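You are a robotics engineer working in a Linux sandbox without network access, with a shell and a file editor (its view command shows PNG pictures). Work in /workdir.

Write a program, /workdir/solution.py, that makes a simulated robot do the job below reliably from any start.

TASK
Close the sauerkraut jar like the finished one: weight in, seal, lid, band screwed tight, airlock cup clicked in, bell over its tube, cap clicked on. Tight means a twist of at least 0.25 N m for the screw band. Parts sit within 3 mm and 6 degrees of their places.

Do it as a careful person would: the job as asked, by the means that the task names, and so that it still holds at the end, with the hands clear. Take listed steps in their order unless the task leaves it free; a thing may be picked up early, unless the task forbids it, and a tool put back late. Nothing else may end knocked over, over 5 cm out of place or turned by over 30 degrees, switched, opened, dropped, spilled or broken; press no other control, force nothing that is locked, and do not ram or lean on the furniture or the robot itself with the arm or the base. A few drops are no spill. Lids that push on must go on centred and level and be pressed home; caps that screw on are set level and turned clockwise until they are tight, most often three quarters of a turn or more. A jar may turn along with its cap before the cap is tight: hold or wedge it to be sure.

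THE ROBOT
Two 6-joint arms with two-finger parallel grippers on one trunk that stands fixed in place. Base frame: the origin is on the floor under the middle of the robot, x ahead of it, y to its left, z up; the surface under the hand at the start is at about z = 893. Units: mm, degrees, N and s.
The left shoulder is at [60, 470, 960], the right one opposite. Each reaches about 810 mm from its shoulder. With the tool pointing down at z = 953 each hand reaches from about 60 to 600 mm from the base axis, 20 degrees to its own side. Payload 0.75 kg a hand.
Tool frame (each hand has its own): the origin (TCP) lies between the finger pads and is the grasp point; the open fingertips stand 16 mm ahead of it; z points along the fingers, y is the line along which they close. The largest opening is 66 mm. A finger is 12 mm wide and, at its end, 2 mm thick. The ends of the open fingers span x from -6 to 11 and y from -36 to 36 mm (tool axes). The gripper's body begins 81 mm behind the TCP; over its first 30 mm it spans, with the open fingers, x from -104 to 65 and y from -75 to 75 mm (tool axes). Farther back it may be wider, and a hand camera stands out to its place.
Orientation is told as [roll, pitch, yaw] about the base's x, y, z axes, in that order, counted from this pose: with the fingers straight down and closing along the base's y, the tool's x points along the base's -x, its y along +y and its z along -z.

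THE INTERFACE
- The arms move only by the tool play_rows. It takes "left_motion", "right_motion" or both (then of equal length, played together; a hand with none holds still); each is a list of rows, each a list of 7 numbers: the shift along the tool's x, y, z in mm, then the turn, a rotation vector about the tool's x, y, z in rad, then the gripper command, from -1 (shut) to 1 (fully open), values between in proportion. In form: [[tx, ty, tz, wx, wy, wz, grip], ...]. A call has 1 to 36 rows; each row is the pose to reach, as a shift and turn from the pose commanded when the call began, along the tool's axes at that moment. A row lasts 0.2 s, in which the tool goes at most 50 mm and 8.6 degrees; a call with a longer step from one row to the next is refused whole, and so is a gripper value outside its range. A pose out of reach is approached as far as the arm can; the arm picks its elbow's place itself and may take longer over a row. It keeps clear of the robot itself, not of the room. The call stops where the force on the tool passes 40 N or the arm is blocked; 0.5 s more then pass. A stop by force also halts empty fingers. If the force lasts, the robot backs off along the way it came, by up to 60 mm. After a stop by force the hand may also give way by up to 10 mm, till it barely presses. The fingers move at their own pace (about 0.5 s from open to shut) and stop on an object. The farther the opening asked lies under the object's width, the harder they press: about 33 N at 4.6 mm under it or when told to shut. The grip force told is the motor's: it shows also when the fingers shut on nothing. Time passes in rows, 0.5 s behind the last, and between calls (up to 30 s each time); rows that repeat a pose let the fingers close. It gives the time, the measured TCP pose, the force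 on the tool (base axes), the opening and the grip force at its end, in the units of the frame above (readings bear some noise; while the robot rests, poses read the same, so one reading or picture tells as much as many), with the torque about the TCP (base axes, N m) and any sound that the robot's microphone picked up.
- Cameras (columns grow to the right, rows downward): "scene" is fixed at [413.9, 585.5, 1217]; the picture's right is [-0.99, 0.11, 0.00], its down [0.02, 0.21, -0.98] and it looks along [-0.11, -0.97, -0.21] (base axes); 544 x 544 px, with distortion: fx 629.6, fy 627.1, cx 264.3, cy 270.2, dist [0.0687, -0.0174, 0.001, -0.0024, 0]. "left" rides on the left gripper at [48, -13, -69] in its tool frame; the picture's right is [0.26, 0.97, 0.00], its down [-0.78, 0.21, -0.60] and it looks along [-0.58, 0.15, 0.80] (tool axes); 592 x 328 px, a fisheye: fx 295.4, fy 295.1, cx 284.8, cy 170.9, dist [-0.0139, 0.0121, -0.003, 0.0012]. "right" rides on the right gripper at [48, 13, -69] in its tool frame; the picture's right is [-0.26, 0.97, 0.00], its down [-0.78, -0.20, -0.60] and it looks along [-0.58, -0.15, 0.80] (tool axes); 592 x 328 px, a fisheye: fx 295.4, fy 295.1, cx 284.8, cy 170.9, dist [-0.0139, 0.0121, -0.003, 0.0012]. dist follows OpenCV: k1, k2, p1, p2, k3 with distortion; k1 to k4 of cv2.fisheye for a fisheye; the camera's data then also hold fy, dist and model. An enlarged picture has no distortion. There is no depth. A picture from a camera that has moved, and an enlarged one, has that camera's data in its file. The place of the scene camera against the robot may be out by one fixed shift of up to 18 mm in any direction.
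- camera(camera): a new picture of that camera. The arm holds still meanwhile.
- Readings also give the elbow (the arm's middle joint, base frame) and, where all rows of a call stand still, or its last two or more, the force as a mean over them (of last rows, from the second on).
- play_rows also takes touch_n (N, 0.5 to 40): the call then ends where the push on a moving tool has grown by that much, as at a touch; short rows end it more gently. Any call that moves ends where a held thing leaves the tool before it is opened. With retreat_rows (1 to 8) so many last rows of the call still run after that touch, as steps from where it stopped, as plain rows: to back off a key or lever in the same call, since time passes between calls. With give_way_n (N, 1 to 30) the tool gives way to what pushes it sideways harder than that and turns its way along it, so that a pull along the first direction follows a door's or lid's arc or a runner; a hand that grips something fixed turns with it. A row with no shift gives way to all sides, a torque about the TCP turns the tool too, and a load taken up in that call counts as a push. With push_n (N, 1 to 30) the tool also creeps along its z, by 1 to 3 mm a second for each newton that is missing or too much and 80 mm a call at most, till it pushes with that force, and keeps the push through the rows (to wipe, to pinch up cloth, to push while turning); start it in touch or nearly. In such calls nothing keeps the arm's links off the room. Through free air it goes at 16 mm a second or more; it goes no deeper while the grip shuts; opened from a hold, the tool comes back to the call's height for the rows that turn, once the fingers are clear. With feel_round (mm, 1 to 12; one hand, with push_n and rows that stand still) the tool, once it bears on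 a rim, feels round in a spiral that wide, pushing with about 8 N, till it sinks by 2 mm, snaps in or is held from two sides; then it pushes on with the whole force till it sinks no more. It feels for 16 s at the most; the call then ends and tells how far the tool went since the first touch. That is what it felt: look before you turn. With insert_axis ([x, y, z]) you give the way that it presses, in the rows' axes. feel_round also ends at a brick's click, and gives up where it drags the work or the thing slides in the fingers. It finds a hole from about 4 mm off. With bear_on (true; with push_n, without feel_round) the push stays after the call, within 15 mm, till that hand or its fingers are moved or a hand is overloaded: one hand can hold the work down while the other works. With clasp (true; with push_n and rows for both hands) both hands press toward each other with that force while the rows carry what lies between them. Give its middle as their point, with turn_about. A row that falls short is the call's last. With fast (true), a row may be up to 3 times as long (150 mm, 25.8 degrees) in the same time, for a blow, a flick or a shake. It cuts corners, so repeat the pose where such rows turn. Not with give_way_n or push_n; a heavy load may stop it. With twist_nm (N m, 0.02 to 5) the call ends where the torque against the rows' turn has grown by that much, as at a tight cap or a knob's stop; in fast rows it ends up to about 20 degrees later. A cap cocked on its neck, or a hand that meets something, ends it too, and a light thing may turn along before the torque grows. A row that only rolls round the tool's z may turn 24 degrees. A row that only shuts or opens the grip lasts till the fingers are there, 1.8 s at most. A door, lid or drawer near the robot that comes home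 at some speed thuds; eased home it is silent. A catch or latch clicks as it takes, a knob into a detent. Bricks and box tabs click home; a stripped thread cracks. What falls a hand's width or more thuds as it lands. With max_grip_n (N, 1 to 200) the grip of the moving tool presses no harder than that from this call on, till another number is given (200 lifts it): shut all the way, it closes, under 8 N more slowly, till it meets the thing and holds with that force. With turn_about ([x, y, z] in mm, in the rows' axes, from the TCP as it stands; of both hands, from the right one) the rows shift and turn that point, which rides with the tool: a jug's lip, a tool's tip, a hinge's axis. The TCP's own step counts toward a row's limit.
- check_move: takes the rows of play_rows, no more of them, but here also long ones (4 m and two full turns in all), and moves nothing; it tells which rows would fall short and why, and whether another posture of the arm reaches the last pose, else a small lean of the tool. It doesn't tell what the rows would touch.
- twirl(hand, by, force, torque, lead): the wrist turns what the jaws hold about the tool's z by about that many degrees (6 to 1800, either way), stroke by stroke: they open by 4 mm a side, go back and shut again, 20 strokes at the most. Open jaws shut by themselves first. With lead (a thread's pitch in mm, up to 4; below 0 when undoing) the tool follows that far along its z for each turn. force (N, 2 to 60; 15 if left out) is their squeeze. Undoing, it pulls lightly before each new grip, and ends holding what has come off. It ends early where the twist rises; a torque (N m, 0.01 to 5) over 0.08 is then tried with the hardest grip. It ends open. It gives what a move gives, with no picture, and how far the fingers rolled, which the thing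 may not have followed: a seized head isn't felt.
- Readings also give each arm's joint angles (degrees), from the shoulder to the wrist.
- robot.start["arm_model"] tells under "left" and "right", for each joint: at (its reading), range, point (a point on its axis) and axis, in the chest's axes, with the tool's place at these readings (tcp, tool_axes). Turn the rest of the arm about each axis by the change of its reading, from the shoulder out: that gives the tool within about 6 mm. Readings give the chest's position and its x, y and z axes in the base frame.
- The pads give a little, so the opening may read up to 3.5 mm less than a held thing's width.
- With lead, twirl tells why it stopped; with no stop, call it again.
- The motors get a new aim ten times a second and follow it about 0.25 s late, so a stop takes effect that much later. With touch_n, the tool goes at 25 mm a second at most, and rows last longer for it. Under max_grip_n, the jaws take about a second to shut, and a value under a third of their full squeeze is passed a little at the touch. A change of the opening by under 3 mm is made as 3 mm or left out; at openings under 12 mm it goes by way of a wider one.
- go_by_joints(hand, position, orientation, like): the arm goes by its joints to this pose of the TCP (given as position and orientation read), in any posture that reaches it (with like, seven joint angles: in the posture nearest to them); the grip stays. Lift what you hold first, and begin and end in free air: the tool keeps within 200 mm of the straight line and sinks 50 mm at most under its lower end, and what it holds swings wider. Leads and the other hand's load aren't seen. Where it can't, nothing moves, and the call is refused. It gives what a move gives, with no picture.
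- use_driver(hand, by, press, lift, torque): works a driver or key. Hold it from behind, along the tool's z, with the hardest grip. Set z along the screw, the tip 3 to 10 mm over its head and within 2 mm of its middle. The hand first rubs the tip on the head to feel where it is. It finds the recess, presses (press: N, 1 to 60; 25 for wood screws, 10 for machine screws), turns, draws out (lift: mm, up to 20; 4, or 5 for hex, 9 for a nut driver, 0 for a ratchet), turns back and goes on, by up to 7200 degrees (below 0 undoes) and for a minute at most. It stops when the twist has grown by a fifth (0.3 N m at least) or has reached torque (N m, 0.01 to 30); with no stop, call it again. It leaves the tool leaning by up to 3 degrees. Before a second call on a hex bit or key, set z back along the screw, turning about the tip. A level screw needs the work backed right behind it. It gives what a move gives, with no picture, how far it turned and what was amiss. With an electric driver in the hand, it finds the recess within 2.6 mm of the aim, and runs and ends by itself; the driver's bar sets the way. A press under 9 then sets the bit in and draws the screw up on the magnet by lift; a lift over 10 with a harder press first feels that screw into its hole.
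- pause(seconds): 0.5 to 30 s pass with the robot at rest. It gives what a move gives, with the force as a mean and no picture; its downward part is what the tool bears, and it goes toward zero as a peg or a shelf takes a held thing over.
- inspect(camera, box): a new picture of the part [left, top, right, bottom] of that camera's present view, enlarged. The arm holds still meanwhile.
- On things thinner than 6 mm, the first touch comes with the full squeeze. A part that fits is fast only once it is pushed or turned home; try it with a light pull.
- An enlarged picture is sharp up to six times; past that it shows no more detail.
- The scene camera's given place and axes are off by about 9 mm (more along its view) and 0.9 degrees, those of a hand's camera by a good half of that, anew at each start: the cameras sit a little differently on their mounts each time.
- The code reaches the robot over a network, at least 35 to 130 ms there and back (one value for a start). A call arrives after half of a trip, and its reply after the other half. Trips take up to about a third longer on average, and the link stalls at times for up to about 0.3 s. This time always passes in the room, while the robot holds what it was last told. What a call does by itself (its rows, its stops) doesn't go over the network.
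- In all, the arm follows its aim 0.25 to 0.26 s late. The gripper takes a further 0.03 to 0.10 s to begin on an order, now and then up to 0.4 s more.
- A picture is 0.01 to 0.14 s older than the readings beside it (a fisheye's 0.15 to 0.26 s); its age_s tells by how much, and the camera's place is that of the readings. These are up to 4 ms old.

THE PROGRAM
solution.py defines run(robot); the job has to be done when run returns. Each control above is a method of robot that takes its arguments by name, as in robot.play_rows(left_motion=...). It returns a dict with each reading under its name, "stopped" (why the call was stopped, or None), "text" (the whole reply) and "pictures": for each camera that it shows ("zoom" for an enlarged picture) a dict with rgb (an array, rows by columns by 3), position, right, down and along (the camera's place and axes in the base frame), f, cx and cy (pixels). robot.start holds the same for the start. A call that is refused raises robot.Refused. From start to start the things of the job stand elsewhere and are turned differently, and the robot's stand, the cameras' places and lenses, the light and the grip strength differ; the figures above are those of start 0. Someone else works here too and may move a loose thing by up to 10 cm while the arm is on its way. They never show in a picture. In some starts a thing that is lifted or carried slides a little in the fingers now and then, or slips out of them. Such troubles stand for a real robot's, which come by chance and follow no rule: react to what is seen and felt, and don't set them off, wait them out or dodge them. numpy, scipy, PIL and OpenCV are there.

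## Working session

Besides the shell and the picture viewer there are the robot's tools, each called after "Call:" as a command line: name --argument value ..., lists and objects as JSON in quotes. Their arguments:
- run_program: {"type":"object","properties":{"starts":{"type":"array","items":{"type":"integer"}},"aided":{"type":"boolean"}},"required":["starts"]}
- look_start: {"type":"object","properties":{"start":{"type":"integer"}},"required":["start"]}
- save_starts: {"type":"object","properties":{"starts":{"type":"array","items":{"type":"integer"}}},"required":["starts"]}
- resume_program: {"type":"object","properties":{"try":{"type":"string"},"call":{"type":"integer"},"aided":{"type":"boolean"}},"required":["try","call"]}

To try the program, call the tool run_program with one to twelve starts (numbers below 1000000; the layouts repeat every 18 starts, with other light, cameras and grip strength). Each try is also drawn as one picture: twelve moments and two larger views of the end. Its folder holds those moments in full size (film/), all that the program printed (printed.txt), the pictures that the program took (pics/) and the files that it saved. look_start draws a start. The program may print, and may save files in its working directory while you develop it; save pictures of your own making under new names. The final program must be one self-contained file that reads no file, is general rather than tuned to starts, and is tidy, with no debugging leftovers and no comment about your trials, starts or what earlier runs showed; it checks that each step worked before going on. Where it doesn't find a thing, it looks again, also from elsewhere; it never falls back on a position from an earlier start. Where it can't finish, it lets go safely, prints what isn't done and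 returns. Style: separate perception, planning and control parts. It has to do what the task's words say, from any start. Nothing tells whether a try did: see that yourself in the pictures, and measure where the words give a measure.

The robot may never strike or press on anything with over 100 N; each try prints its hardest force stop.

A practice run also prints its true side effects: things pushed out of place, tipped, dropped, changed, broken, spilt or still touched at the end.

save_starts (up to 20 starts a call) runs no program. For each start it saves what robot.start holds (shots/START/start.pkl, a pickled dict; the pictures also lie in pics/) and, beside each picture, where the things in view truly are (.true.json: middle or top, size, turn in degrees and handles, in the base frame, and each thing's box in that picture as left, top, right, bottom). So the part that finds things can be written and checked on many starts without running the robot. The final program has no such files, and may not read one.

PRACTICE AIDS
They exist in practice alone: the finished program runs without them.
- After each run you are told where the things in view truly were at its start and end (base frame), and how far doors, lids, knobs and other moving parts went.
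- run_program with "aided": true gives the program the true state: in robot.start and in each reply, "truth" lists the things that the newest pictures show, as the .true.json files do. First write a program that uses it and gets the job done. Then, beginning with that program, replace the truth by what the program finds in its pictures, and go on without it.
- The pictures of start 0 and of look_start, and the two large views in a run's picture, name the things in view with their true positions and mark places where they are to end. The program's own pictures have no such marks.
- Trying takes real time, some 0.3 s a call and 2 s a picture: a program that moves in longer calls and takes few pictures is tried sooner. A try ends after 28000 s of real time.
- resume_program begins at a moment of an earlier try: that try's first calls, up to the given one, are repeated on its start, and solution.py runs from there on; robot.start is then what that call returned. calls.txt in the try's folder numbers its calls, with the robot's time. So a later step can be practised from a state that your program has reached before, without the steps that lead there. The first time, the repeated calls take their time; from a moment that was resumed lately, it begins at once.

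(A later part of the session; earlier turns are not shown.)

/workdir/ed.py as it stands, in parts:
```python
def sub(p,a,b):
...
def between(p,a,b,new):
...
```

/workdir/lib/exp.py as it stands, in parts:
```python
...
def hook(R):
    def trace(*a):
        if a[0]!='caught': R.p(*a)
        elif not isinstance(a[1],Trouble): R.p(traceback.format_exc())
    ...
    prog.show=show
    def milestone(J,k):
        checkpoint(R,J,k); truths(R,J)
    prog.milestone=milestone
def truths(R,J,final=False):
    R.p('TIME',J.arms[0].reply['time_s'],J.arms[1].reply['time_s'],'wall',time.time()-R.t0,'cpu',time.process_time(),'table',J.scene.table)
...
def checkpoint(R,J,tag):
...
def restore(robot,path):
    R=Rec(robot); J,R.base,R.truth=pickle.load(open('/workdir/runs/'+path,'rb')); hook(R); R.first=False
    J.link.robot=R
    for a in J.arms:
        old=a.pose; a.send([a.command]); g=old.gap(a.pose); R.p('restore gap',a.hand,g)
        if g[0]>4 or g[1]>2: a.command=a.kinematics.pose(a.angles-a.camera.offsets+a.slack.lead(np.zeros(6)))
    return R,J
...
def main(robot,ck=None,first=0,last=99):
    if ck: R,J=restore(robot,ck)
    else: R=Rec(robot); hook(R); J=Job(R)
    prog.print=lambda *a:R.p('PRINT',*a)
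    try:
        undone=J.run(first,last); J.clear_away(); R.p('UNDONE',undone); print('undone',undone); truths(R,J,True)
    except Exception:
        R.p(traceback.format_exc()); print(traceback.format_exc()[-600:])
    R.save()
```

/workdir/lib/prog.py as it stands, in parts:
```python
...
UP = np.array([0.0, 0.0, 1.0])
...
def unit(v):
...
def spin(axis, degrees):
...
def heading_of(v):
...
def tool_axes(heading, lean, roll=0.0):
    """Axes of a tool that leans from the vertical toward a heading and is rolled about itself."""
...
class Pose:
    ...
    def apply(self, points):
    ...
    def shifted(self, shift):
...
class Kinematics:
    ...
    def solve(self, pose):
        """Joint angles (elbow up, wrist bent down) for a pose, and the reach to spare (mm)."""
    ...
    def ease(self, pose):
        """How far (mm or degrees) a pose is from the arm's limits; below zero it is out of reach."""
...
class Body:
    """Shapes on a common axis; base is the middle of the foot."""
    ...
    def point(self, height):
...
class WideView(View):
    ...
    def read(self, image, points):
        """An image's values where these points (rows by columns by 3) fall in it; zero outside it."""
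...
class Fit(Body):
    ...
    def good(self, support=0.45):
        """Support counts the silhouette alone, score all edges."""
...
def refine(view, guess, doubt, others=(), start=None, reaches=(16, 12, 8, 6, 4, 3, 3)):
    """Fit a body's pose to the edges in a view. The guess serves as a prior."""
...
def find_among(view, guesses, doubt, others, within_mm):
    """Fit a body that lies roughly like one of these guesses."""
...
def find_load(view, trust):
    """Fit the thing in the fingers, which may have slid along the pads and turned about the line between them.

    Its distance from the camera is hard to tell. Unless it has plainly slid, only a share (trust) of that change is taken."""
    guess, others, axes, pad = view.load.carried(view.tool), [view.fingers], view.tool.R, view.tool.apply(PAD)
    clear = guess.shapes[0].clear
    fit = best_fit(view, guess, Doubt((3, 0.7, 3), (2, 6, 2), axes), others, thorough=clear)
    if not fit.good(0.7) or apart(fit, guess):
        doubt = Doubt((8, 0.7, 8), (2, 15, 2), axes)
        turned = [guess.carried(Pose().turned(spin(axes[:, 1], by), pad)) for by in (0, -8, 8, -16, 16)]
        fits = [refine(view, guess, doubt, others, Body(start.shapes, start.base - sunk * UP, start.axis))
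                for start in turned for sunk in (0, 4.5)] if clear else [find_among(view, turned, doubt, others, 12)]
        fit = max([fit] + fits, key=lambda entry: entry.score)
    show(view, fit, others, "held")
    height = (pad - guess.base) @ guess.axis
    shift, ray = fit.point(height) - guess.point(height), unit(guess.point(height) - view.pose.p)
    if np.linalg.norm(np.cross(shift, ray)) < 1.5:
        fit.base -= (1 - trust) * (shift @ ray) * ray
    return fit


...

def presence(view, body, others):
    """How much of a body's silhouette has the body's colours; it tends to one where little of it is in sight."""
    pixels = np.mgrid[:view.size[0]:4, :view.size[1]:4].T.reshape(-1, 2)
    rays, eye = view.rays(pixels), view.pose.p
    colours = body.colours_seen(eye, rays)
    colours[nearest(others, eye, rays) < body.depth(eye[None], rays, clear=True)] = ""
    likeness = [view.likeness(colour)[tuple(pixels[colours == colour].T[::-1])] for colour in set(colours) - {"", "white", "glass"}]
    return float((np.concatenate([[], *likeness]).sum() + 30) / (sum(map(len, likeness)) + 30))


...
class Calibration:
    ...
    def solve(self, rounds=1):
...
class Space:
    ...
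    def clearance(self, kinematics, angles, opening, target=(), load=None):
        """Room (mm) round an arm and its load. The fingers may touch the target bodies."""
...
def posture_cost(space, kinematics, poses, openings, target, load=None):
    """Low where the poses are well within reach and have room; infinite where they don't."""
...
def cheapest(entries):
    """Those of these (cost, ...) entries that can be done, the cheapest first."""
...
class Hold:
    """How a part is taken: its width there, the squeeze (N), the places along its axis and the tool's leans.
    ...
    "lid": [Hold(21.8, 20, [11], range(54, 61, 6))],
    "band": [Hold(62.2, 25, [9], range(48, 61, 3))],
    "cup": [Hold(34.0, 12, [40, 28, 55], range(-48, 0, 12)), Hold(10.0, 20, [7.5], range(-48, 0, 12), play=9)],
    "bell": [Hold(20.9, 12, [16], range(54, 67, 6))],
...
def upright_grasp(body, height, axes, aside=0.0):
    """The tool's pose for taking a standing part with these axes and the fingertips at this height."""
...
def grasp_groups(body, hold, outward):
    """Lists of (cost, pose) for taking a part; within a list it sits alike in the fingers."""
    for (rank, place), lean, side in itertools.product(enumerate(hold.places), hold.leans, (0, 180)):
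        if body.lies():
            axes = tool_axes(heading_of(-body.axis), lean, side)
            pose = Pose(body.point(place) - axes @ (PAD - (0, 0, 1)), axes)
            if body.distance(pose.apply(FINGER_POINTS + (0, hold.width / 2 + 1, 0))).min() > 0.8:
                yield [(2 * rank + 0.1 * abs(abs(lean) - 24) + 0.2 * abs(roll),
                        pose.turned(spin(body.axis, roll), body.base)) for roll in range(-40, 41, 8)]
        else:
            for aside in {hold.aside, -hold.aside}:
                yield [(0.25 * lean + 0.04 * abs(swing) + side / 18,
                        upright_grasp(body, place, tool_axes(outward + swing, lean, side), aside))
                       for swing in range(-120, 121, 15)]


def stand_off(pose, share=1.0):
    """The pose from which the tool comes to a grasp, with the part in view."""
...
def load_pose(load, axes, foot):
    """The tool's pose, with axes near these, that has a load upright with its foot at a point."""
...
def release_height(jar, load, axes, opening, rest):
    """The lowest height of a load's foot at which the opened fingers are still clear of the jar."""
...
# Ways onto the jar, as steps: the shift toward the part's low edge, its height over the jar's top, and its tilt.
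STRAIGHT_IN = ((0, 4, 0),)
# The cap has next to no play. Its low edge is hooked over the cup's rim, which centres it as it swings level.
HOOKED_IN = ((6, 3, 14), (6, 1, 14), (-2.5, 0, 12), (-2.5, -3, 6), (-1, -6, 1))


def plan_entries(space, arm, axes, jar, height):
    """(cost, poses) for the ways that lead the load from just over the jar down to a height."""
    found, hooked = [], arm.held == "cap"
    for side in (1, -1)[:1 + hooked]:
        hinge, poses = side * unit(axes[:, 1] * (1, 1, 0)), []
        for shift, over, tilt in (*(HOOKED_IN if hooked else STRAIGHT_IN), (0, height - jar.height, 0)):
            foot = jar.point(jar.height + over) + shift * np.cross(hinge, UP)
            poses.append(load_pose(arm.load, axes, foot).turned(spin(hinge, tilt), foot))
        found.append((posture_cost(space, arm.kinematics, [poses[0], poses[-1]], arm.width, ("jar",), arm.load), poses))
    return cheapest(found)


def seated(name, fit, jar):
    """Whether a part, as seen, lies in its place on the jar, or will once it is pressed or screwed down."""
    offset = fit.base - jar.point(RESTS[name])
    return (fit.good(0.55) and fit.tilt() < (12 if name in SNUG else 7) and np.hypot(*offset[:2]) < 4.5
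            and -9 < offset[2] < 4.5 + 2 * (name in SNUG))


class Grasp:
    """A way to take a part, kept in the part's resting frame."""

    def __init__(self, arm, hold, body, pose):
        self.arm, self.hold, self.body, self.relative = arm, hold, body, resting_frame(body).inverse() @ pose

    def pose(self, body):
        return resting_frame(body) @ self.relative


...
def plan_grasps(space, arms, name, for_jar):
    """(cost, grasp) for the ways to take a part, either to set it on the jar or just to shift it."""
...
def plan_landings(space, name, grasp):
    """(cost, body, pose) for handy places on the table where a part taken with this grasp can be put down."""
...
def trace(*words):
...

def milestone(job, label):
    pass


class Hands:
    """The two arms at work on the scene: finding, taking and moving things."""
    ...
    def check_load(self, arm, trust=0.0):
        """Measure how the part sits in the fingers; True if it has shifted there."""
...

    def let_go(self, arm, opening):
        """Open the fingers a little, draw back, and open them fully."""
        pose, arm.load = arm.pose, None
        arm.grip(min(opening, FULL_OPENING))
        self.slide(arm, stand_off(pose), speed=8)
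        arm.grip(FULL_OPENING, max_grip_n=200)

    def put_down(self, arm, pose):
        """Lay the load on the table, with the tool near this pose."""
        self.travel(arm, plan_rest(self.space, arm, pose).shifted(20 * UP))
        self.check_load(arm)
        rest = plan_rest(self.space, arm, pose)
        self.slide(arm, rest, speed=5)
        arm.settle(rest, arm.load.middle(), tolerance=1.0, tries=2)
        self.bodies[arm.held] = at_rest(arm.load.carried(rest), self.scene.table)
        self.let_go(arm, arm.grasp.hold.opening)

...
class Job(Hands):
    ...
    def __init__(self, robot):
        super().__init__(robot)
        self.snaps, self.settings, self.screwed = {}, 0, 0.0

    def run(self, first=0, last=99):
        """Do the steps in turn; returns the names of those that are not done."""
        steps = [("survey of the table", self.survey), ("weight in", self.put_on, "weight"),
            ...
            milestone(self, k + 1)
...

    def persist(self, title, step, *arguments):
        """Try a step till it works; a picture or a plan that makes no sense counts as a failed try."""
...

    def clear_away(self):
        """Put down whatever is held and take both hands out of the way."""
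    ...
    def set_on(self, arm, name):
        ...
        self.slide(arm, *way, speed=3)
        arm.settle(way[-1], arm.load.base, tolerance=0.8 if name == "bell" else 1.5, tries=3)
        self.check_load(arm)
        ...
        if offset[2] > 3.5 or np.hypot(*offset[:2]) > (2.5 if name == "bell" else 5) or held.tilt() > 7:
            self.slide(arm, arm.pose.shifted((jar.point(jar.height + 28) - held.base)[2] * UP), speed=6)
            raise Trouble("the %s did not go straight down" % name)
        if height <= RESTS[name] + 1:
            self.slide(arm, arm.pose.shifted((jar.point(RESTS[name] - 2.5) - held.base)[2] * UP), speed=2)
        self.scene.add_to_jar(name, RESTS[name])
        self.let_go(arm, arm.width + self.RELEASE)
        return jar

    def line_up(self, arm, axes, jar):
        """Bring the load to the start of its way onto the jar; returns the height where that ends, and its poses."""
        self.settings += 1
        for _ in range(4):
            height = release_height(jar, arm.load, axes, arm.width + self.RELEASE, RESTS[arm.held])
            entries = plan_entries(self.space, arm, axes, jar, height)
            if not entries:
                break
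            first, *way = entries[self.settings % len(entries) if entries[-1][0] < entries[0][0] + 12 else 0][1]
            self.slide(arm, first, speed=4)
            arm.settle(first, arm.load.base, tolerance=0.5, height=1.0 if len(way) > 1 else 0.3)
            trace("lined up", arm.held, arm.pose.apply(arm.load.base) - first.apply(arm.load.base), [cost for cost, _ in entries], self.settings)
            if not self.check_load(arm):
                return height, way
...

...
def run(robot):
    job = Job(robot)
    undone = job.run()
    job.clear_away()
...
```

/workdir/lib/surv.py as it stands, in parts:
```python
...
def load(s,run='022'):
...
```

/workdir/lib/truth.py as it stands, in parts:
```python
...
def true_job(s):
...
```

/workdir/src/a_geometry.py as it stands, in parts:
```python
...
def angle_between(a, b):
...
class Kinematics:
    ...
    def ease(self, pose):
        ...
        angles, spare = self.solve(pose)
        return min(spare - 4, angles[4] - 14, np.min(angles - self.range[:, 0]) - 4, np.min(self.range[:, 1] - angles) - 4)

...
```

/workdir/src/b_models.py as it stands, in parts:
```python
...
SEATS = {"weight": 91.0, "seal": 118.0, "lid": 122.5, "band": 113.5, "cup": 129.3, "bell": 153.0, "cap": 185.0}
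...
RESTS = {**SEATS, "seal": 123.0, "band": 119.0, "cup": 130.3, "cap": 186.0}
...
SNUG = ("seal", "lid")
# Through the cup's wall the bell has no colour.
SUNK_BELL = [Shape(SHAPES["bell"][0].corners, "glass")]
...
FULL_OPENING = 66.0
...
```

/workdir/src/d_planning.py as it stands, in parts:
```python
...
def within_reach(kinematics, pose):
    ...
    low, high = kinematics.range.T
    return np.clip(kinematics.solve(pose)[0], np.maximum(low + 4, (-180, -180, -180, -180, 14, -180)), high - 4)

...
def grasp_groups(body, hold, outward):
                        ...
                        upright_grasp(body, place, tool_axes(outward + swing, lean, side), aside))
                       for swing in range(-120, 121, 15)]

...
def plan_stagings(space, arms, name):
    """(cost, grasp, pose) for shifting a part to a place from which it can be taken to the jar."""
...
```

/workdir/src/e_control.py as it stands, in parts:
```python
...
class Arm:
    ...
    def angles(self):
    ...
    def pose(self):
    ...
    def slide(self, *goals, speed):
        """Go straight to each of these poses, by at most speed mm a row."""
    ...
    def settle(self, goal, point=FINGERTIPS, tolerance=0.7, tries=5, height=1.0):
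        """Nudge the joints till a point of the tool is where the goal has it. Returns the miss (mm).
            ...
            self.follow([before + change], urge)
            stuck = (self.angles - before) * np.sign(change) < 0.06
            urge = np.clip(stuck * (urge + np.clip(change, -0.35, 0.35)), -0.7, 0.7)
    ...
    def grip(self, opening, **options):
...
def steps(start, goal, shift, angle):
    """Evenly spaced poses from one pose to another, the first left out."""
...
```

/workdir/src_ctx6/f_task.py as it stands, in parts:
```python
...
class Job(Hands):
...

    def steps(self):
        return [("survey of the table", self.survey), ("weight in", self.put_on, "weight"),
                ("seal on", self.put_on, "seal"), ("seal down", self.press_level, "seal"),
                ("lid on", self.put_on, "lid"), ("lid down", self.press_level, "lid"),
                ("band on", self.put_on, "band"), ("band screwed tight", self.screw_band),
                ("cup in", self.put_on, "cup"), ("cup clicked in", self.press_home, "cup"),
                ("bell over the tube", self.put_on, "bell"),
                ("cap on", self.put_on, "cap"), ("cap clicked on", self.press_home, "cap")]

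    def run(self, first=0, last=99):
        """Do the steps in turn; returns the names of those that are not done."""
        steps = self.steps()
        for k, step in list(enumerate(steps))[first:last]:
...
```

```bash
cd /workdir; cat > /tmp/e3.py <<'EOT'
import sys; sys.path.insert(0,'/workdir')
from ed import *
A,B,C,D,E,F='a_geometry.py','b_models.py','c_perception.py','d_planning.py','e_control.py','f_task.py'
sub(D,'''    "band": [Hold(62.2, 25, [9], range(48, 61, 3))],
''','''    "seal": [Hold(8.6, 12, [5], range(45, 55, 3), aside=22.7)],
    "band": [Hold(62.2, 25, [9, 13], range(48, 64, 3))],
    "cap": [Hold(39.8, 14, [7], range(48, 58, 3))],
''')
sub(D,'''yield [(0.25 * lean + 0.04 * abs(swing) + side / 18,''','''yield [(2 * rank + 0.25 * lean + 0.04 * abs(swing) + side / 18,''')
between(D,'def plan_entries(','class Grasp:','''def plan_entry(space, arm, axes, jar, height, misses):
    """Poses that lead the load from just over the jar down to a height; None if the arm can't take them.

    After misses (how far off it went), the aim is shifted along the line of sight, where pictures tell least."""
    found, hooked, hinge = [], arm.held == "cap", unit(axes[:, 1] * (1, 1, 0))
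    ahead = np.cross(hinge, UP)
    centre = jar.base + (AIM_SHIFTS[len(misses) % len(AIM_SHIFTS)] * np.sign(misses[0] @ ahead) * ahead if misses else 0)
    for side in (1, -1)[:1 + hooked]:
        poses = []
        for shift, over, tilt in (*(HOOKED_IN if hooked else STRAIGHT_IN), (0, height - jar.height, 0)):
            foot = centre + (jar.height + over) * UP + side * shift * ahead
            poses.append(load_pose(arm.load, axes, foot).turned(spin(hinge, side * tilt), foot))
        found.append((posture_cost(space, arm.kinematics, [poses[0], poses[-1]], arm.width, ("jar",), arm.load), poses))
    found = cheapest(found)
    return found[len(misses) % len(found)][1] if found else None


''')
sub(D,'''HOOKED_IN = ((6, 3, 14), (6, 1, 14), (-2.5, 0, 12), (-2.5, -3, 6), (-1, -6, 1))
''','''HOOKED_IN = ((6, 3, 14), (6, 1, 14), (-2.5, 0, 12), (-2.5, -3, 6), (-1, -6, 1))
AIM_SHIFTS = (0, -1.5, 1.5, -3, 3)
''')
sub(D,'STRAIGHT_IN = ((0, 4, 0),)','STRAIGHT_IN = ((0, 3, 0),)')
sub(B,'''# Through the cup's wall''','''# How far aside (mm) and askew (degrees) a part that is set on may appear and still be in its place.
SEAT_PLAY = {"weight": (6, 10), "seal": (4.5, 12), "lid": (4.5, 12), "band": (4.5, 7), "cup": (4.5, 7), "bell": (8, 14),
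             "cap": (4.5, 7)}
# Through the cup's wall''')
sub(C,'''def presence(view''','''def seated(name, fit, jar):
    """Whether a part, as seen, lies in its place on the jar, or will once it is pressed or screwed down."""
    offset, (aside, askew) = fit.base - jar.point(RESTS[name]), SEAT_PLAY[name]
    return fit.good(0.55) and fit.tilt() < askew and np.hypot(*offset[:2]) < aside and -9 < offset[2] < 1 + askew / 2


def presence(view''')
sub(C,'''        fits = [refine(view, guess, doubt, others, Body(start.shapes, start.base - sunk * UP, start.axis))
                for start in turned for sunk in (0, 4.5)] if clear else [find_among(view, turned, doubt, others, 12)]
''','''        fits = [refine(view, guess, doubt, others, Body(start.shapes, start.base + slid * UP, start.axis))
                for start in turned for slid in (0, -4.5, 4.5)] if clear else [find_among(view, turned, doubt, others, 12)]
''')
sub(E,'''            stuck = (self.angles - before)''','''            trace("nudge", *np.r_[change, urge, self.angles - before])
            stuck = (self.angles - before)''')
between(F,'    def let_go(','    def put_down(','''    def let_go(self, arm, opening, rise=0.0):
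        """Open the fingers a little, rise by some millimetres, draw back, and open them fully."""
        pose, arm.load = arm.pose.shifted(rise * UP), None
        arm.grip(min(opening, FULL_OPENING))
        if rise and arm.width < arm.opening - 2:
            arm.grip(arm.opening)
        if rise and arm.width < arm.opening - 2:
            trace("wedged", arm.width, arm.opening)
            arm.grip(arm.width - 3)
        self.slide(arm, pose, stand_off(pose), speed=8)
        arm.grip(FULL_OPENING, max_grip_n=200)

''')
sub(F,'''        self.snaps, self.settings, self.screwed = {}, 0, 0.0
''','''        self.snaps, self.misses, self.screwed = {}, {name: [] for name in SEATS}, 0.0
''')
between(F,'    def run(self, first','    def persist(','''    def steps(self):
        return [("survey of the table", self.survey), ("weight in", self.put_on, "weight"),
                ("seal on", self.push_in, "seal"), ("lid on", self.push_in, "lid"),
                ("band screwed tight", self.screw_on), ("cup clicked in", self.click_on, "cup"),
                ("bell over the tube", self.put_on, "bell"), ("cap clicked on", self.click_on, "cap")]

    def work(self):
        """Do the steps in turn; returns the names of those that are not done."""
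        undone = itertools.dropwhile(lambda step: self.persist(*step), self.steps())
        return [title for title, *_ in undone]

''')
sub(F,'undone = job.run()','undone = job.work()')
sub(F,'tolerance=0.8 if name == "bell" else 1.5, tries=3)','tolerance=0.9 if name == "bell" else 1.5, tries=3, height=0.3)')
sub(F,'''            self.slide(arm, arm.pose.shifted((jar.point(jar.height + 28)''','''            self.misses[name].append(offset)
            self.slide(arm, arm.pose.shifted((jar.point(jar.height + 28)''')
sub(F,'''            self.slide(arm, arm.pose.shifted((jar.point(RESTS[name] - 2.5) - held.base)[2] * UP), speed=2)
''','''            self.slide(arm, arm.pose.shifted((jar.point(RESTS[name] - 2.5) - held.base)[2] * UP), speed=2)
        elif offset[2] < -2:
            self.slide(arm, arm.pose.shifted(-offset[2] * UP), speed=2)
''')
sub(F,'self.let_go(arm, arm.width + self.RELEASE)','self.let_go(arm, arm.width + self.RELEASE, rise=12)')
between(F,'''        self.settings += 1''','''            if not self.check_load(arm):''','''        for _ in range(4):
            height = release_height(jar, arm.load, axes, arm.width + self.RELEASE, RESTS[arm.held])
            entry = plan_entry(self.space, arm, axes, jar, height, self.misses[arm.held])
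            if not entry:
                break
            first, *way = entry
            self.slide(arm, first, speed=4)
            arm.settle(first, arm.load.base, tolerance=0.5, height=1.0 if len(way) > 1 else 0.3)
            trace("lined up", arm.held, arm.pose.apply(arm.load.base) - first.apply(arm.load.base))
''')
sub(F,'''def milestone(job, label):
    pass


''','')
EOT
python3 /tmp/e3.py; cat > build.py <<'EOT'
import glob,sys,ast
s=''.join(open(f).read() for f in sorted(glob.glob('/workdir/src/*.py')))
open('/workdir/lib/prog.py','w').write(s)
if len(sys.argv)>1:
    L=s.split('\n'); drop=set()
    for n in ast.walk(ast.parse(s)):
        if isinstance(n,ast.Expr) and isinstance(n.value,ast.Call) and getattr(n.value.func,'id','') in('trace','show'): drop|=set(range(n.lineno-1,n.end_lineno))
        if isinstance(n,ast.FunctionDef) and n.name in('trace','show'): drop|=set(range(n.lineno-1,n.end_lineno+2))
    s='\n'.join(l for i,l in enumerate(L) if i not in drop); compile(s,'s','exec')
    open('/workdir/solution.py','w').write(s)
EOT
python3 - <<'EOT'
p='/workdir/lib/exp.py'; s=open(p).read()
s=s.replace('''    def milestone(J,k):
        checkpoint(R,J,k); truths(R,J)
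    prog.milestone=milestone
''','')
s=s.replace('''        undone=J.run(first,last); J.clear_away()''','''        undone=[]
        for k,step in list(enumerate(J.steps()))[first:last]:
            if not J.persist(*step): undone=[t for t,*_ in J.steps()[k:]]; break
            checkpoint(R,J,k+1); truths(R,J)
        J.clear_away()''')
s=s.replace("if a[0]!='caught': R.p(*a)","if a[0]=='nudge': print(len(R.log)-1+R.base,*np.round(a[1:],3),file=open('nudges.txt','a'))\n        elif a[0]!='caught': R.p(*a)")
open(p,'w').write(s)
EOT
python3 build.py x; grep -c "" solution.py; grep -n "trace\|show(" solution.py; ./dev.sh; python3 t_plan.py 6 2 17
```

```text
2285
929:        tilt = 2 * np.trace(fit.cov[3:, 3:]) + np.radians(0.4) ** 2 if upright else 1e6
6 weight:R6/l18 seal:R8/l18 lid:R4/l18 band:-[NONE] SCREW:R33 mv47 l90 h14 cup:R20/l24 press l15 bell:R10/l24 cap:R10/l24 9s
2 weight:L6/l18 seal:L8/l30 lid:-[R72/l60 w22] band:L6/l18 SCREW:L37 mv43 l90 h14 cup:L3/l0 press l15 bell:L11/l30 cap:L20/l42 12s
17 weight:R12/l36 seal:L6/l24 lid:R11/l36 band:L20/l48 SCREW:R36 mv121 l90 h14 cup:L3/l12f press l18 bell:-[R69/l60 w21] cap:L16/l48 13s
```

```bash
cd /workdir; cat > t.py <<'EOT'
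import sys,time; sys.path.insert(0,'lib')
from truth import *
J=true_job(6); sp=J.space; b=J.bodies['band']; arm=J.arms[0]; k=arm.kinematics; out=heading_of(b.base-k.shoulder)
for sw in (-15,-8,0,8,15):
  for lean in (57,60,63):
    p=upright_grasp(b,13,tool_axes(out+sw,lean)); P=[p,stand_off(p),stand_off(p,.45),p.shifted(20*UP)]
    print(sw,lean,*['%5.1f/%5.1f'%(k.ease(q),sp.clearance(k,k.solve(q)[0],66,('band',))) for q in P],np.round(k.solve(P[1])[0]))
G=plan_grasps(sp,J.arms,'band',False); print([(round(c),g.arm.hand) for c,g in G])
for c,g in G[:2]: print([(round(c),np.round(t.base)) for c,t,p in plan_landings(sp,'band',g)])
EOT
python3 t.py
```

```text
-15 57  -8.0/ 11.3  15.0/ 28.0   6.6/ 20.0 -10.6/ 28.0 [ 32.  51.  50.  37.  29. -45.]
-15 60  -1.8/  6.5  11.3/ 22.6   8.6/ 13.7  -3.8/ 26.5 [ 32.  50.  54.  47.  25. -55.]
-15 63   1.6/  1.3   8.1/ 15.0   9.8/  7.5   2.3/ 21.3 [ 32.  49.  58.  59.  22. -67.]
-8 57  -2.5/ 11.7   9.0/ 28.0   9.2/ 20.0  -5.1/ 28.0 [ 35.  49.  54.  24.  23. -29.]
-8 60   2.4/  6.5   3.7/ 22.5   7.9/ 13.7   1.9/ 26.5 [ 35.  48.  58.  34.  18. -38.]
-8 63   4.6/  1.3  -0.5/ 15.0   2.8/  7.4   5.6/ 21.2 [ 34.  47.  61.  49.  13. -53.]
0 57  -0.3/ 11.7   5.9/ 28.0  10.2/ 19.9  -2.9/ 27.5 [38. 48. 55. -0. 20.  0.]
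0 60   3.7/  6.4  -0.3/ 22.5   4.6/ 13.7   4.3/ 25.2 [38. 47. 59. -0. 14.  0.]
0 63   4.2/  1.2  -6.2/ 15.0  -1.4/  7.4   6.7/ 21.2 [38. 47. 63. -0.  8.  0.]
8 57  -2.5/  6.7   9.0/ 10.8   9.3/  6.5  -5.1/ 17.9 [ 41.  49.  54. -25.  23.  29.]
8 60   2.5/  5.4   3.8/  8.8   7.9/  5.4   2.0/ 13.9 [ 41.  48.  58. -34.  18.  38.]
8 63   4.6/  1.2  -0.5/  7.9   2.8/  5.3   5.6/ 10.7 [ 41.  47.  61. -49.  14.  53.]
15 57  -7.9/ -0.6  15.1/  6.5   6.6/ -3.6 -10.5/ 10.8 [ 44.  51.  50. -37.  30.  45.]
15 60  -1.7/ -2.6  11.3/ -1.0   8.6/ -4.0  -3.7/ 10.3 [ 44.  50.  54. -47.  25.  55.]
15 63   1.7/ -7.5   8.2/ -8.1   9.8/ -9.5   2.4/  4.9 [ 44.  49.  58. -59.  22.  67.]
[]
```

```bash
cd /workdir; python3 - <<'EOT'
from ed import *
D='d_planning.py'
sub(D,'for swing in range(-120, 121, 15)]','for swing in (-7, 7, *range(-120, 121, 15))]')
sub(D,'[9, 13], range(48, 64, 3))]','[9, 13], range(48, 64, 2))]')
sub('a_geometry.py','return min(spare - 4, angles[4] - 14,','return min(spare - 2.5, angles[4] - 12,')
sub(D,'(-180, -180, -180, -180, 14, -180)','(-180, -180, -180, -180, 12, -180)')
EOT
./dev.sh; cat > t.py <<'EOT'
import sys,time; sys.path.insert(0,'lib')
from truth import *
for s,n in ((6,'band'),(2,'lid'),(17,'bell')):
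  J=true_job(s); sp=J.space; b=J.bodies[n]
  for d in ((0,0),(3,-3),(6,-5),(-3,3),(3,3),(-3,-3),(5,5)):
    J.bodies[n]=Body(b.shapes,b.base+(*d,0))
    G=plan_grasps(sp,J.arms,n,False); print(n,d,[(round(c),g.arm.hand[0],round(angle_between(g.relative.R[:,2],-UP))) for c,g in G][:3],end=' ')
    Q=plan_stagings(sp,J.arms,n); print(Q and (round(Q[0][0]),np.round(Q[0][2].p)))
EOT
python3 t.py
```

```text
band (0, 0) [(38, 'l', 58), (48, 'l', 58), (48, 'l', 60)] (56, array([ 365., -123.,  921.]))
band (3, -3) [(49, 'l', 60), (62, 'l', 62)] (69, array([ 365., -123.,  921.]))
band (6, -5) [] []
band (-3, 3) [(31, 'l', 56), (37, 'l', 58), (37, 'l', 56)] (47, array([ 366., -123.,  922.]))
band (3, 3) [(38, 'l', 58), (48, 'l', 58), (48, 'l', 60)] (56, array([ 365., -123.,  921.]))
band (-3, -3) [(38, 'l', 58), (47, 'l', 58), (48, 'l', 60)] (56, array([ 365., -123.,  921.]))
band (5, 5) [(39, 'l', 58), (48, 'l', 58), (48, 'l', 60)] (57, array([ 365., -123.,  921.]))
lid (0, 0) [(50, 'r', 60), (53, 'r', 54)] (83, array([530., -45., 920.]))
lid (3, -3) [(58, 'r', 60)] (93, array([530., -46., 919.]))
lid (6, -5) [] []
lid (-3, 3) [(45, 'r', 54), (54, 'r', 60)] (75, array([530., -45., 920.]))
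lid (3, 3) [(51, 'r', 60), (54, 'l', 48), (56, 'r', 54)] (65, array([508., 278., 921.]))
lid (-3, -3) [(49, 'r', 60), (53, 'r', 54)] (83, array([530., -45., 920.]))
lid (5, 5) [(52, 'r', 60), (55, 'l', 48)] (66, array([508., 278., 921.]))
bell (0, 0) [] []
bell (3, -3) [] []
bell (6, -5) [] []
bell (-3, 3) [] []
bell (3, 3) [] []
bell (-3, -3) [] []
bell (5, 5) [(69, 'r', 48)] (84, array([ 422., -164.,  926.]))
```

Call:
run_program --starts '[20,22,24,25,29,35]' --aided true

```text
start 20: the program ran to its end; ended at 760 s after 497 calls; force stops 0; side effects: none; picture: runs/040_start20/film.png
truly, at the start (base frame, mm): sauerkraut jar middle [474.0, 123.0, 955.0], turned -103.0 degrees; pickle weight middle [414.0, 32.0, 906.0], turned 76.0 degrees; jar seal middle [445.0, -48.0, 898.0], turned -55.0 degrees; airlock lid middle [629.0, -13.0, 904.0], turned 102.0 degrees; airlock bell middle [347.0, 107.0, 908.0], turned 0.0 degrees; screw band middle [370.0, 182.0, 902.0], turned -134.0 degrees; airlock cup middle [578.0, 337.0, 910.0], turned -103.0 degrees; dust cap middle [499.0, 21.0, 899.0], turned -137.0 degrees; airlock stand middle [440.0, 242.0, 903.0], turned -135.0 degrees; finished kraut jar middle [601.0, 205.0, 992.0], turned -90.0 degrees
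truly, at the end (base frame, mm): sauerkraut jar middle [445.0, 128.0, 955.0], turned -98.0 degrees; pickle weight middle [444.0, 129.0, 996.0], turned 45.0 degrees; jar seal middle [445.0, 128.0, 1016.0], turned -35.0 degrees; airlock lid middle [445.0, 128.0, 1026.0], turned 122.0 degrees; airlock bell middle [444.0, 128.0, 1061.0], turned 14.0 degrees; screw band middle [445.0, 128.0, 1016.0], turned 63.0 degrees; airlock cup middle [445.0, 128.0, 1055.0], turned 90.0 degrees; dust cap middle [445.0, 128.0, 1084.0], turned 131.0 degrees; airlock stand middle [440.0, 242.0, 903.0], turned -135.0 degrees
truly, parts that move: waffle iron lid turns from 0 (shut) to 100 (open) degrees: -0 at the start, -0 to -0 on the way, -0 at the end; top baking drawer slides from 0 (shut) to 392 (open) mm: 0 at the start, 0 to 0 on the way, 0 at the end; waffle iron dial turns from 0 (shut) to 90 (open) degrees: 0 at the start, 0 to 0 on the way, 0 at the end; vacuum canister lid turns from 0 (shut) to 102 (open) degrees: -0 at the start, -0 to -0 on the way, -0 at the end; vacuum pump knob slides from 0 (shut) to 26 (open) mm: -0 at the start, -0 to -0 on the way, -0 at the end; second baking drawer slides from 0 (shut) to 392 (open) mm: 0 at the start, 0 to 0 on the way, 0 at the end
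undone []

start 22: the program ran to its end; ended at 511 s after 310 calls; force stops 0; side effects: none; picture: runs/040_start22/film.png
truly, at the start (base frame, mm): sauerkraut jar middle [442.0, 103.0, 955.0], turned -153.0 degrees; pickle weight middle [331.0, 58.0, 906.0], turned -137.0 degrees; jar seal middle [337.0, 182.0, 898.0], turned 14.0 degrees; airlock lid middle [380.0, -105.0, 904.0], turned -93.0 degrees; airlock bell middle [375.0, -8.0, 908.0], turned -175.0 degrees; screw band middle [455.0, 211.0, 902.0], turned -173.0 degrees; airlock cup middle [555.0, 175.0, 910.0], turned 110.0 degrees; dust cap middle [490.0, 8.0, 899.0], turned 25.0 degrees; waffle iron lid middle [470.0, -248.0, 982.0], turned to -0.0 degrees (shut 0.0, open 100.0); airlock stand middle [532.0, 210.0, 903.0], turned -180.0 degrees; waffle iron middle [470.0, -265.0, 929.0], turned -180.0 degrees; finished kraut jar middle [620.0, 70.0, 992.0], turned -135.0 degrees; vacuum pump knob middle [700.0, -340.0, 1099.0], slid to -0.0 (shut 0.0, open 26.0); vacuum canister lid middle [700.0, -333.0, 1042.0], turned to -0.0 degrees (shut 0.0, open 102.0); waffle iron dial middle [528.0, -162.0, 929.0], turned to 0.0 degrees (shut 0.0, open 90.0)
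truly, at the end (base frame, mm): sauerkraut jar middle [419.0, 111.0, 955.0], turned -150.0 degrees; pickle weight middle [419.0, 109.0, 996.0], turned -33.0 degrees; jar seal middle [419.0, 111.0, 1016.0], turned 22.0 degrees; airlock lid middle [420.0, 111.0, 1026.0], turned -97.0 degrees; airlock bell middle [375.0, -8.0, 908.0], turned -175.0 degrees; screw band middle [419.0, 111.0, 1016.0], turned -10.0 degrees; airlock cup middle [555.0, 175.0, 910.0], turned 110.0 degrees; dust cap middle [490.0, 8.0, 899.0], turned 25.0 degrees; waffle iron lid middle [470.0, -248.0, 982.0], turned to -0.0 degrees (shut 0.0, open 100.0); waffle iron middle [470.0, -265.0, 929.0], turned -180.0 degrees; airlock stand middle [532.0, 210.0, 903.0], turned -180.0 degrees
truly, parts that move: waffle iron lid turns from 0 (shut) to 100 (open) degrees: -0 at the start, -0 to -0 on the way, -0 at the end; vacuum pump knob slides from 0 (shut) to 26 (open) mm: -0 at the start, -0 to -0 on the way, -0 at the end; vacuum canister lid turns from 0 (shut) to 102 (open) degrees: -0 at the start, -0 to -0 on the way, -0 at the end; waffle iron dial turns from 0 (shut) to 90 (open) degrees: 0 at the start, 0 to 0 on the way, 0 at the end; top baking drawer slides from 0 (shut) to 392 (open) mm: 0 at the start, 0 to 0 on the way, 0 at the end; vacuum release button slides from 0 (shut) to 3 (open) mm: -0 at the start, -0 to -0 on the way, -0 at the end; coffee mill crank turns from 0 (shut) to 360 (open) degrees: -0 at the start, -0 to -0 on the way, -0 at the end; second baking drawer slides from 0 (shut) to 392 (open) mm: 0 at the start, 0 to 0 on the way, 0 at the end
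undone ['cup clicked in', 'bell over the tube', 'cap clicked on']

start 24: the program ran to its end; ended at 596 s after 375 calls; force stops 1, the hardest at 40 N; side effects: none; picture: runs/040_start24/film.png
truly, at the start (base frame, mm): sauerkraut jar middle [457.0, -93.0, 955.0], turned -146.0 degrees; pickle weight middle [366.0, -14.0, 906.0], turned -95.0 degrees; jar seal middle [487.0, -275.0, 898.0], turned -126.0 degrees; airlock lid middle [349.0, -204.0, 904.0], turned -128.0 degrees; airlock bell middle [384.0, -320.0, 908.0], turned 141.0 degrees; screw band middle [671.0, -5.0, 902.0], turned -95.0 degrees; airlock cup middle [439.0, 18.0, 910.0], turned -171.0 degrees; dust cap middle [503.0, -178.0, 899.0], turned -180.0 degrees; waffle iron lid middle [470.0, -448.0, 982.0], turned to -0.0 degrees (shut 0.0, open 100.0); waffle iron middle [470.0, -465.0, 929.0], turned -180.0 degrees; waffle iron dial middle [528.0, -362.0, 929.0], turned to 0.0 degrees (shut 0.0, open 90.0); batter jug middle [634.0, -259.0, 943.0], turned 110.0 degrees; finished kraut jar middle [620.0, -130.0, 992.0], turned -135.0 degrees; vacuum pump knob middle [700.0, -540.0, 1099.0], slid to -0.0 (shut 0.0, open 26.0); vacuum canister lid middle [700.0, -533.0, 1042.0], turned to -0.0 degrees (shut 0.0, open 102.0); vacuum release button middle [733.0, -528.0, 1043.0], slid to -0.0 (shut 0.0, open 3.0)
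truly, at the end (base frame, mm): sauerkraut jar middle [471.0, -106.0, 955.0], turned -158.0 degrees; pickle weight middle [471.0, -106.0, 996.0], turned -93.0 degrees; jar seal middle [471.0, -106.0, 1016.0], turned -48.0 degrees; airlock lid middle [471.0, -106.0, 1027.0], turned -139.0 degrees; airlock bell middle [384.0, -320.0, 908.0], turned 141.0 degrees; screw band middle [471.0, -106.0, 1022.0], turned -65.0 degrees; airlock cup middle [439.0, 18.0, 910.0], turned -171.0 degrees; dust cap middle [503.0, -178.0, 899.0], turned -180.0 degrees; waffle iron lid middle [470.0, -448.0, 982.0], turned to -0.0 degrees (shut 0.0, open 100.0); waffle iron middle [470.0, -465.0, 929.0], turned -180.0 degrees; waffle iron dial middle [528.0, -362.0, 929.0], turned to 0.0 degrees (shut 0.0, open 90.0)
truly, parts that move: waffle iron lid turns from 0 (shut) to 100 (open) degrees: -0 at the start, -0 to -0 on the way, -0 at the end; waffle iron dial turns from 0 (shut) to 90 (open) degrees: 0 at the start, 0 to 0 on the way, 0 at the end; vacuum pump knob slides from 0 (shut) to 26 (open) mm: -0 at the start, -0 to -0 on the way, -0 at the end; vacuum canister lid turns from 0 (shut) to 102 (open) degrees: -0 at the start, -0 to -0 on the way, -0 at the end; vacuum release button slides from 0 (shut) to 3 (open) mm: -0 at the start, -0 to -0 on the way, -0 at the end; top baking drawer slides from 0 (shut) to 392 (open) mm: 0 at the start, 0 to 0 on the way, 0 at the end; coffee mill crank turns from 0 (shut) to 360 (open) degrees: -0 at the start, -0 to -0 on the way, -0 at the end; second baking drawer slides from 0 (shut) to 392 (open) mm: 0 at the start, 0 to 0 on the way, 0 at the end
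undone ['band screwed tight', 'cup clicked in', 'bell over the tube', 'cap clicked on']

start 25: the program ran to its end; ended at 642 s after 404 calls; force stops 0; side effects: none; picture: runs/040_start25/film.png
truly, at the start (base frame, mm): sauerkraut jar middle [474.0, 109.0, 955.0], turned -125.0 degrees; pickle weight middle [647.0, 173.0, 906.0], turned 37.0 degrees; jar seal middle [366.0, 128.0, 898.0], turned 177.0 degrees; airlock lid middle [335.0, 11.0, 904.0], turned -176.0 degrees; airlock bell middle [319.0, 210.0, 908.0], turned 29.0 degrees; screw band middle [443.0, 210.0, 902.0], turned -95.0 degrees; airlock cup middle [535.0, 252.0, 910.0], turned -112.0 degrees; dust cap middle [426.0, 20.0, 899.0], turned -178.0 degrees; waffle iron lid middle [470.0, -248.0, 982.0], turned to -0.0 degrees (shut 0.0, open 100.0); waffle iron middle [470.0, -265.0, 929.0], turned -180.0 degrees; airlock stand middle [532.0, 210.0, 903.0], turned 180.0 degrees; vacuum pump knob middle [700.0, -340.0, 1099.0], slid to -0.0 (shut 0.0, open 26.0); vacuum canister lid middle [700.0, -333.0, 1042.0], turned to -0.0 degrees (shut 0.0, open 102.0)
truly, at the end (base frame, mm): sauerkraut jar middle [442.0, 125.0, 955.0], turned -123.0 degrees; pickle weight middle [442.0, 124.0, 996.0], turned 25.0 degrees; airlock lid middle [442.0, 126.0, 1026.0], turned -156.0 degrees; airlock bell middle [319.0, 210.0, 908.0], turned 29.0 degrees; screw band middle [442.0, 125.0, 1016.0], turned 0.0 degrees; airlock cup middle [535.0, 252.0, 910.0], turned -112.0 degrees; dust cap middle [426.0, 20.0, 899.0], turned -178.0 degrees; waffle iron lid middle [470.0, -248.0, 982.0], turned to -0.0 degrees (shut 0.0, open 100.0); waffle iron middle [470.0, -265.0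, 929.0], turned -180.0 degrees; airlock stand middle [532.0, 210.0, 903.0], turned 180.0 degrees
truly, parts that move: waffle iron lid turns from 0 (shut) to 100 (open) degrees: -0 at the start, -0 to -0 on the way, -0 at the end; vacuum pump knob slides from 0 (shut) to 26 (open) mm: -0 at the start, -0 to -0 on the way, -0 at the end; vacuum canister lid turns from 0 (shut) to 102 (open) degrees: -0 at the start, -0 to -0 on the way, -0 at the end; top baking drawer slides from 0 (shut) to 392 (open) mm: 0 at the start, 0 to 0 on the way, 0 at the end; waffle iron dial turns from 0 (shut) to 90 (open) degrees: 0 at the start, 0 to 0 on the way, 0 at the end; vacuum release button slides from 0 (shut) to 3 (open) mm: -0 at the start, -0 to -0 on the way, -0 at the end; coffee mill crank turns from 0 (shut) to 360 (open) degrees: -0 at the start, -0 to -0 on the way, -0 at the end
undone ['cup clicked in', 'bell over the tube', 'cap clicked on']

start 29: the program ran to its end; ended at 790 s after 508 calls; force stops 0; side effects: none; picture: runs/040_start29/film.png
truly, at the start (base frame, mm): sauerkraut jar middle [437.0, 88.0, 955.0], turned -8.0 degrees; pickle weight middle [341.0, 231.0, 906.0], turned 122.0 degrees; jar seal middle [364.0, -12.0, 898.0], turned -28.0 degrees; airlock lid middle [330.0, 134.0, 904.0], turned -137.0 degrees; airlock bell middle [348.0, -117.0, 908.0], turned 21.0 degrees; screw band middle [453.0, 215.0, 902.0], turned 162.0 degrees; airlock cup middle [542.0, 168.0, 910.0], turned 97.0 degrees; dust cap middle [448.0, 5.0, 899.0], turned -176.0 degrees; waffle iron lid middle [470.0, -249.0, 982.0], turned to -0.0 degrees (shut 0.0, open 100.0); waffle iron dial middle [528.0, -163.0, 929.0], turned to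 0.0 degrees (shut 0.0, open 90.0); waffle iron middle [470.0, -266.0, 929.0], turned 180.0 degrees; airlock stand middle [532.0, 210.0, 903.0], turned 180.0 degrees; finished kraut jar middle [620.0, 70.0, 992.0], turned -135.0 degrees; batter jug middle [634.0, -59.0, 943.0], turned 110.0 degrees
truly, at the end (base frame, mm): sauerkraut jar middle [413.0, 102.0, 955.0], turned -4.0 degrees; pickle weight middle [414.0, 103.0, 996.0], turned 122.0 degrees; jar seal middle [413.0, 102.0, 1016.0], turned -23.0 degrees; airlock lid middle [413.0, 103.0, 1026.0], turned -127.0 degrees; airlock bell middle [412.0, 103.0, 1061.0], turned 57.0 degrees; screw band middle [413.0, 102.0, 1016.0], turned -39.0 degrees; airlock cup middle [413.0, 103.0, 1055.0], turned 66.0 degrees; dust cap middle [413.0, 103.0, 1084.0], turned 122.0 degrees; waffle iron lid middle [470.0, -249.0, 982.0], turned to -0.0 degrees (shut 0.0, open 100.0); waffle iron middle [470.0, -266.0, 929.0], turned 180.0 degrees; airlock stand middle [532.0, 210.0, 903.0], turned 180.0 degrees
truly, parts that move: waffle iron lid turns from 0 (shut) to 100 (open) degrees: -0 at the start, -0 to -0 on the way, -0 at the end; waffle iron dial turns from 0 (shut) to 90 (open) degrees: 0 at the start, 0 to 0 on the way, 0 at the end; top baking drawer slides from 0 (shut) to 392 (open) mm: 0 at the start, 0 to 0 on the way, 0 at the end; vacuum pump knob slides from 0 (shut) to 26 (open) mm: -0 at the start, -0 to -0 on the way, -0 at the end; vacuum canister lid turns from 0 (shut) to 102 (open) degrees: -0 at the start, -0 to -0 on the way, -0 at the end; vacuum release button slides from 0 (shut) to 3 (open) mm: -0 at the start, -0 to -0 on the way, -0 at the end; coffee mill crank turns from 0 (shut) to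 360 (open) degrees: -0 at the start, -0 to -0 on the way, -0 at the end; second baking drawer slides from 0 (shut) to 392 (open) mm: 0 at the start, 0 to 0 on the way, 0 at the end
undone []

start 35: the program ran to its end; ended at 789 s after 478 calls; force stops 0; side effects: none; picture: runs/040_start35/film.png
truly, at the start (base frame, mm): sauerkraut jar middle [427.0, 35.0, 955.0], turned 99.0 degrees; pickle weight middle [504.0, -157.0, 906.0], turned 23.0 degrees; jar seal middle [334.0, -1.0, 898.0], turned -134.0 degrees; airlock lid middle [359.0, -136.0, 904.0], turned 136.0 degrees; airlock bell middle [439.0, -238.0, 908.0], turned -47.0 degrees; screw band middle [671.0, 75.0, 902.0], turned -92.0 degrees; airlock cup middle [404.0, 146.0, 910.0], turned 93.0 degrees; dust cap middle [490.0, -61.0, 899.0], turned -171.0 degrees; waffle iron lid middle [470.0, -349.0, 982.0], turned to -0.0 degrees (shut 0.0, open 100.0); airlock stand middle [532.0, 110.0, 903.0], turned 180.0 degrees; waffle iron dial middle [528.0, -263.0, 929.0], turned to 0.0 degrees (shut 0.0, open 90.0); waffle iron middle [470.0, -366.0, 929.0], turned 180.0 degrees; finished kraut jar middle [620.0, -30.0, 992.0], turned -135.0 degrees; batter jug middle [634.0, -159.0, 943.0], turned 110.0 degrees
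truly, at the end (base frame, mm): sauerkraut jar middle [379.0, -74.0, 955.0], turned 87.0 degrees; pickle weight middle [379.0, -74.0, 996.0], turned 92.0 degrees; airlock lid middle [379.0, -75.0, 1026.0], turned 175.0 degrees; airlock bell middle [376.0, -73.0, 1061.0], turned 39.0 degrees; screw band middle [379.0, -74.0, 1016.0], turned 83.0 degrees; airlock cup middle [379.0, -75.0, 1055.0], turned 62.0 degrees; dust cap middle [379.0, -75.0, 1084.0], turned -147.0 degrees; waffle iron lid middle [470.0, -349.0, 982.0], turned to -0.0 degrees (shut 0.0, open 100.0); waffle iron middle [470.0, -366.0, 929.0], turned 180.0 degrees; waffle iron dial middle [528.0, -263.0, 929.0], turned to 0.0 degrees (shut 0.0, open 90.0)
truly, parts that move: waffle iron lid turns from 0 (shut) to 100 (open) degrees: -0 at the start, -0 to -0 on the way, -0 at the end; waffle iron dial turns from 0 (shut) to 90 (open) degrees: 0 at the start, 0 to 0 on the way, 0 at the end; top baking drawer slides from 0 (shut) to 392 (open) mm: 0 at the start, 0 to 0 on the way, 0 at the end; vacuum pump knob slides from 0 (shut) to 26 (open) mm: -0 at the start, -0 to -0 on the way, -0 at the end; vacuum canister lid turns from 0 (shut) to 102 (open) degrees: -0 at the start, -0 to -0 on the way, -0 at the end; vacuum release button slides from 0 (shut) to 3 (open) mm: -0 at the start, -0 to -0 on the way, -0 at the end; coffee mill crank turns from 0 (shut) to 360 (open) degrees: -0 at the start, -0 to -0 on the way, -0 at the end; second baking drawer slides from 0 (shut) to 392 (open) mm: 0 at the start, 0 to 0 on the way, 0 at the end
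undone []
```

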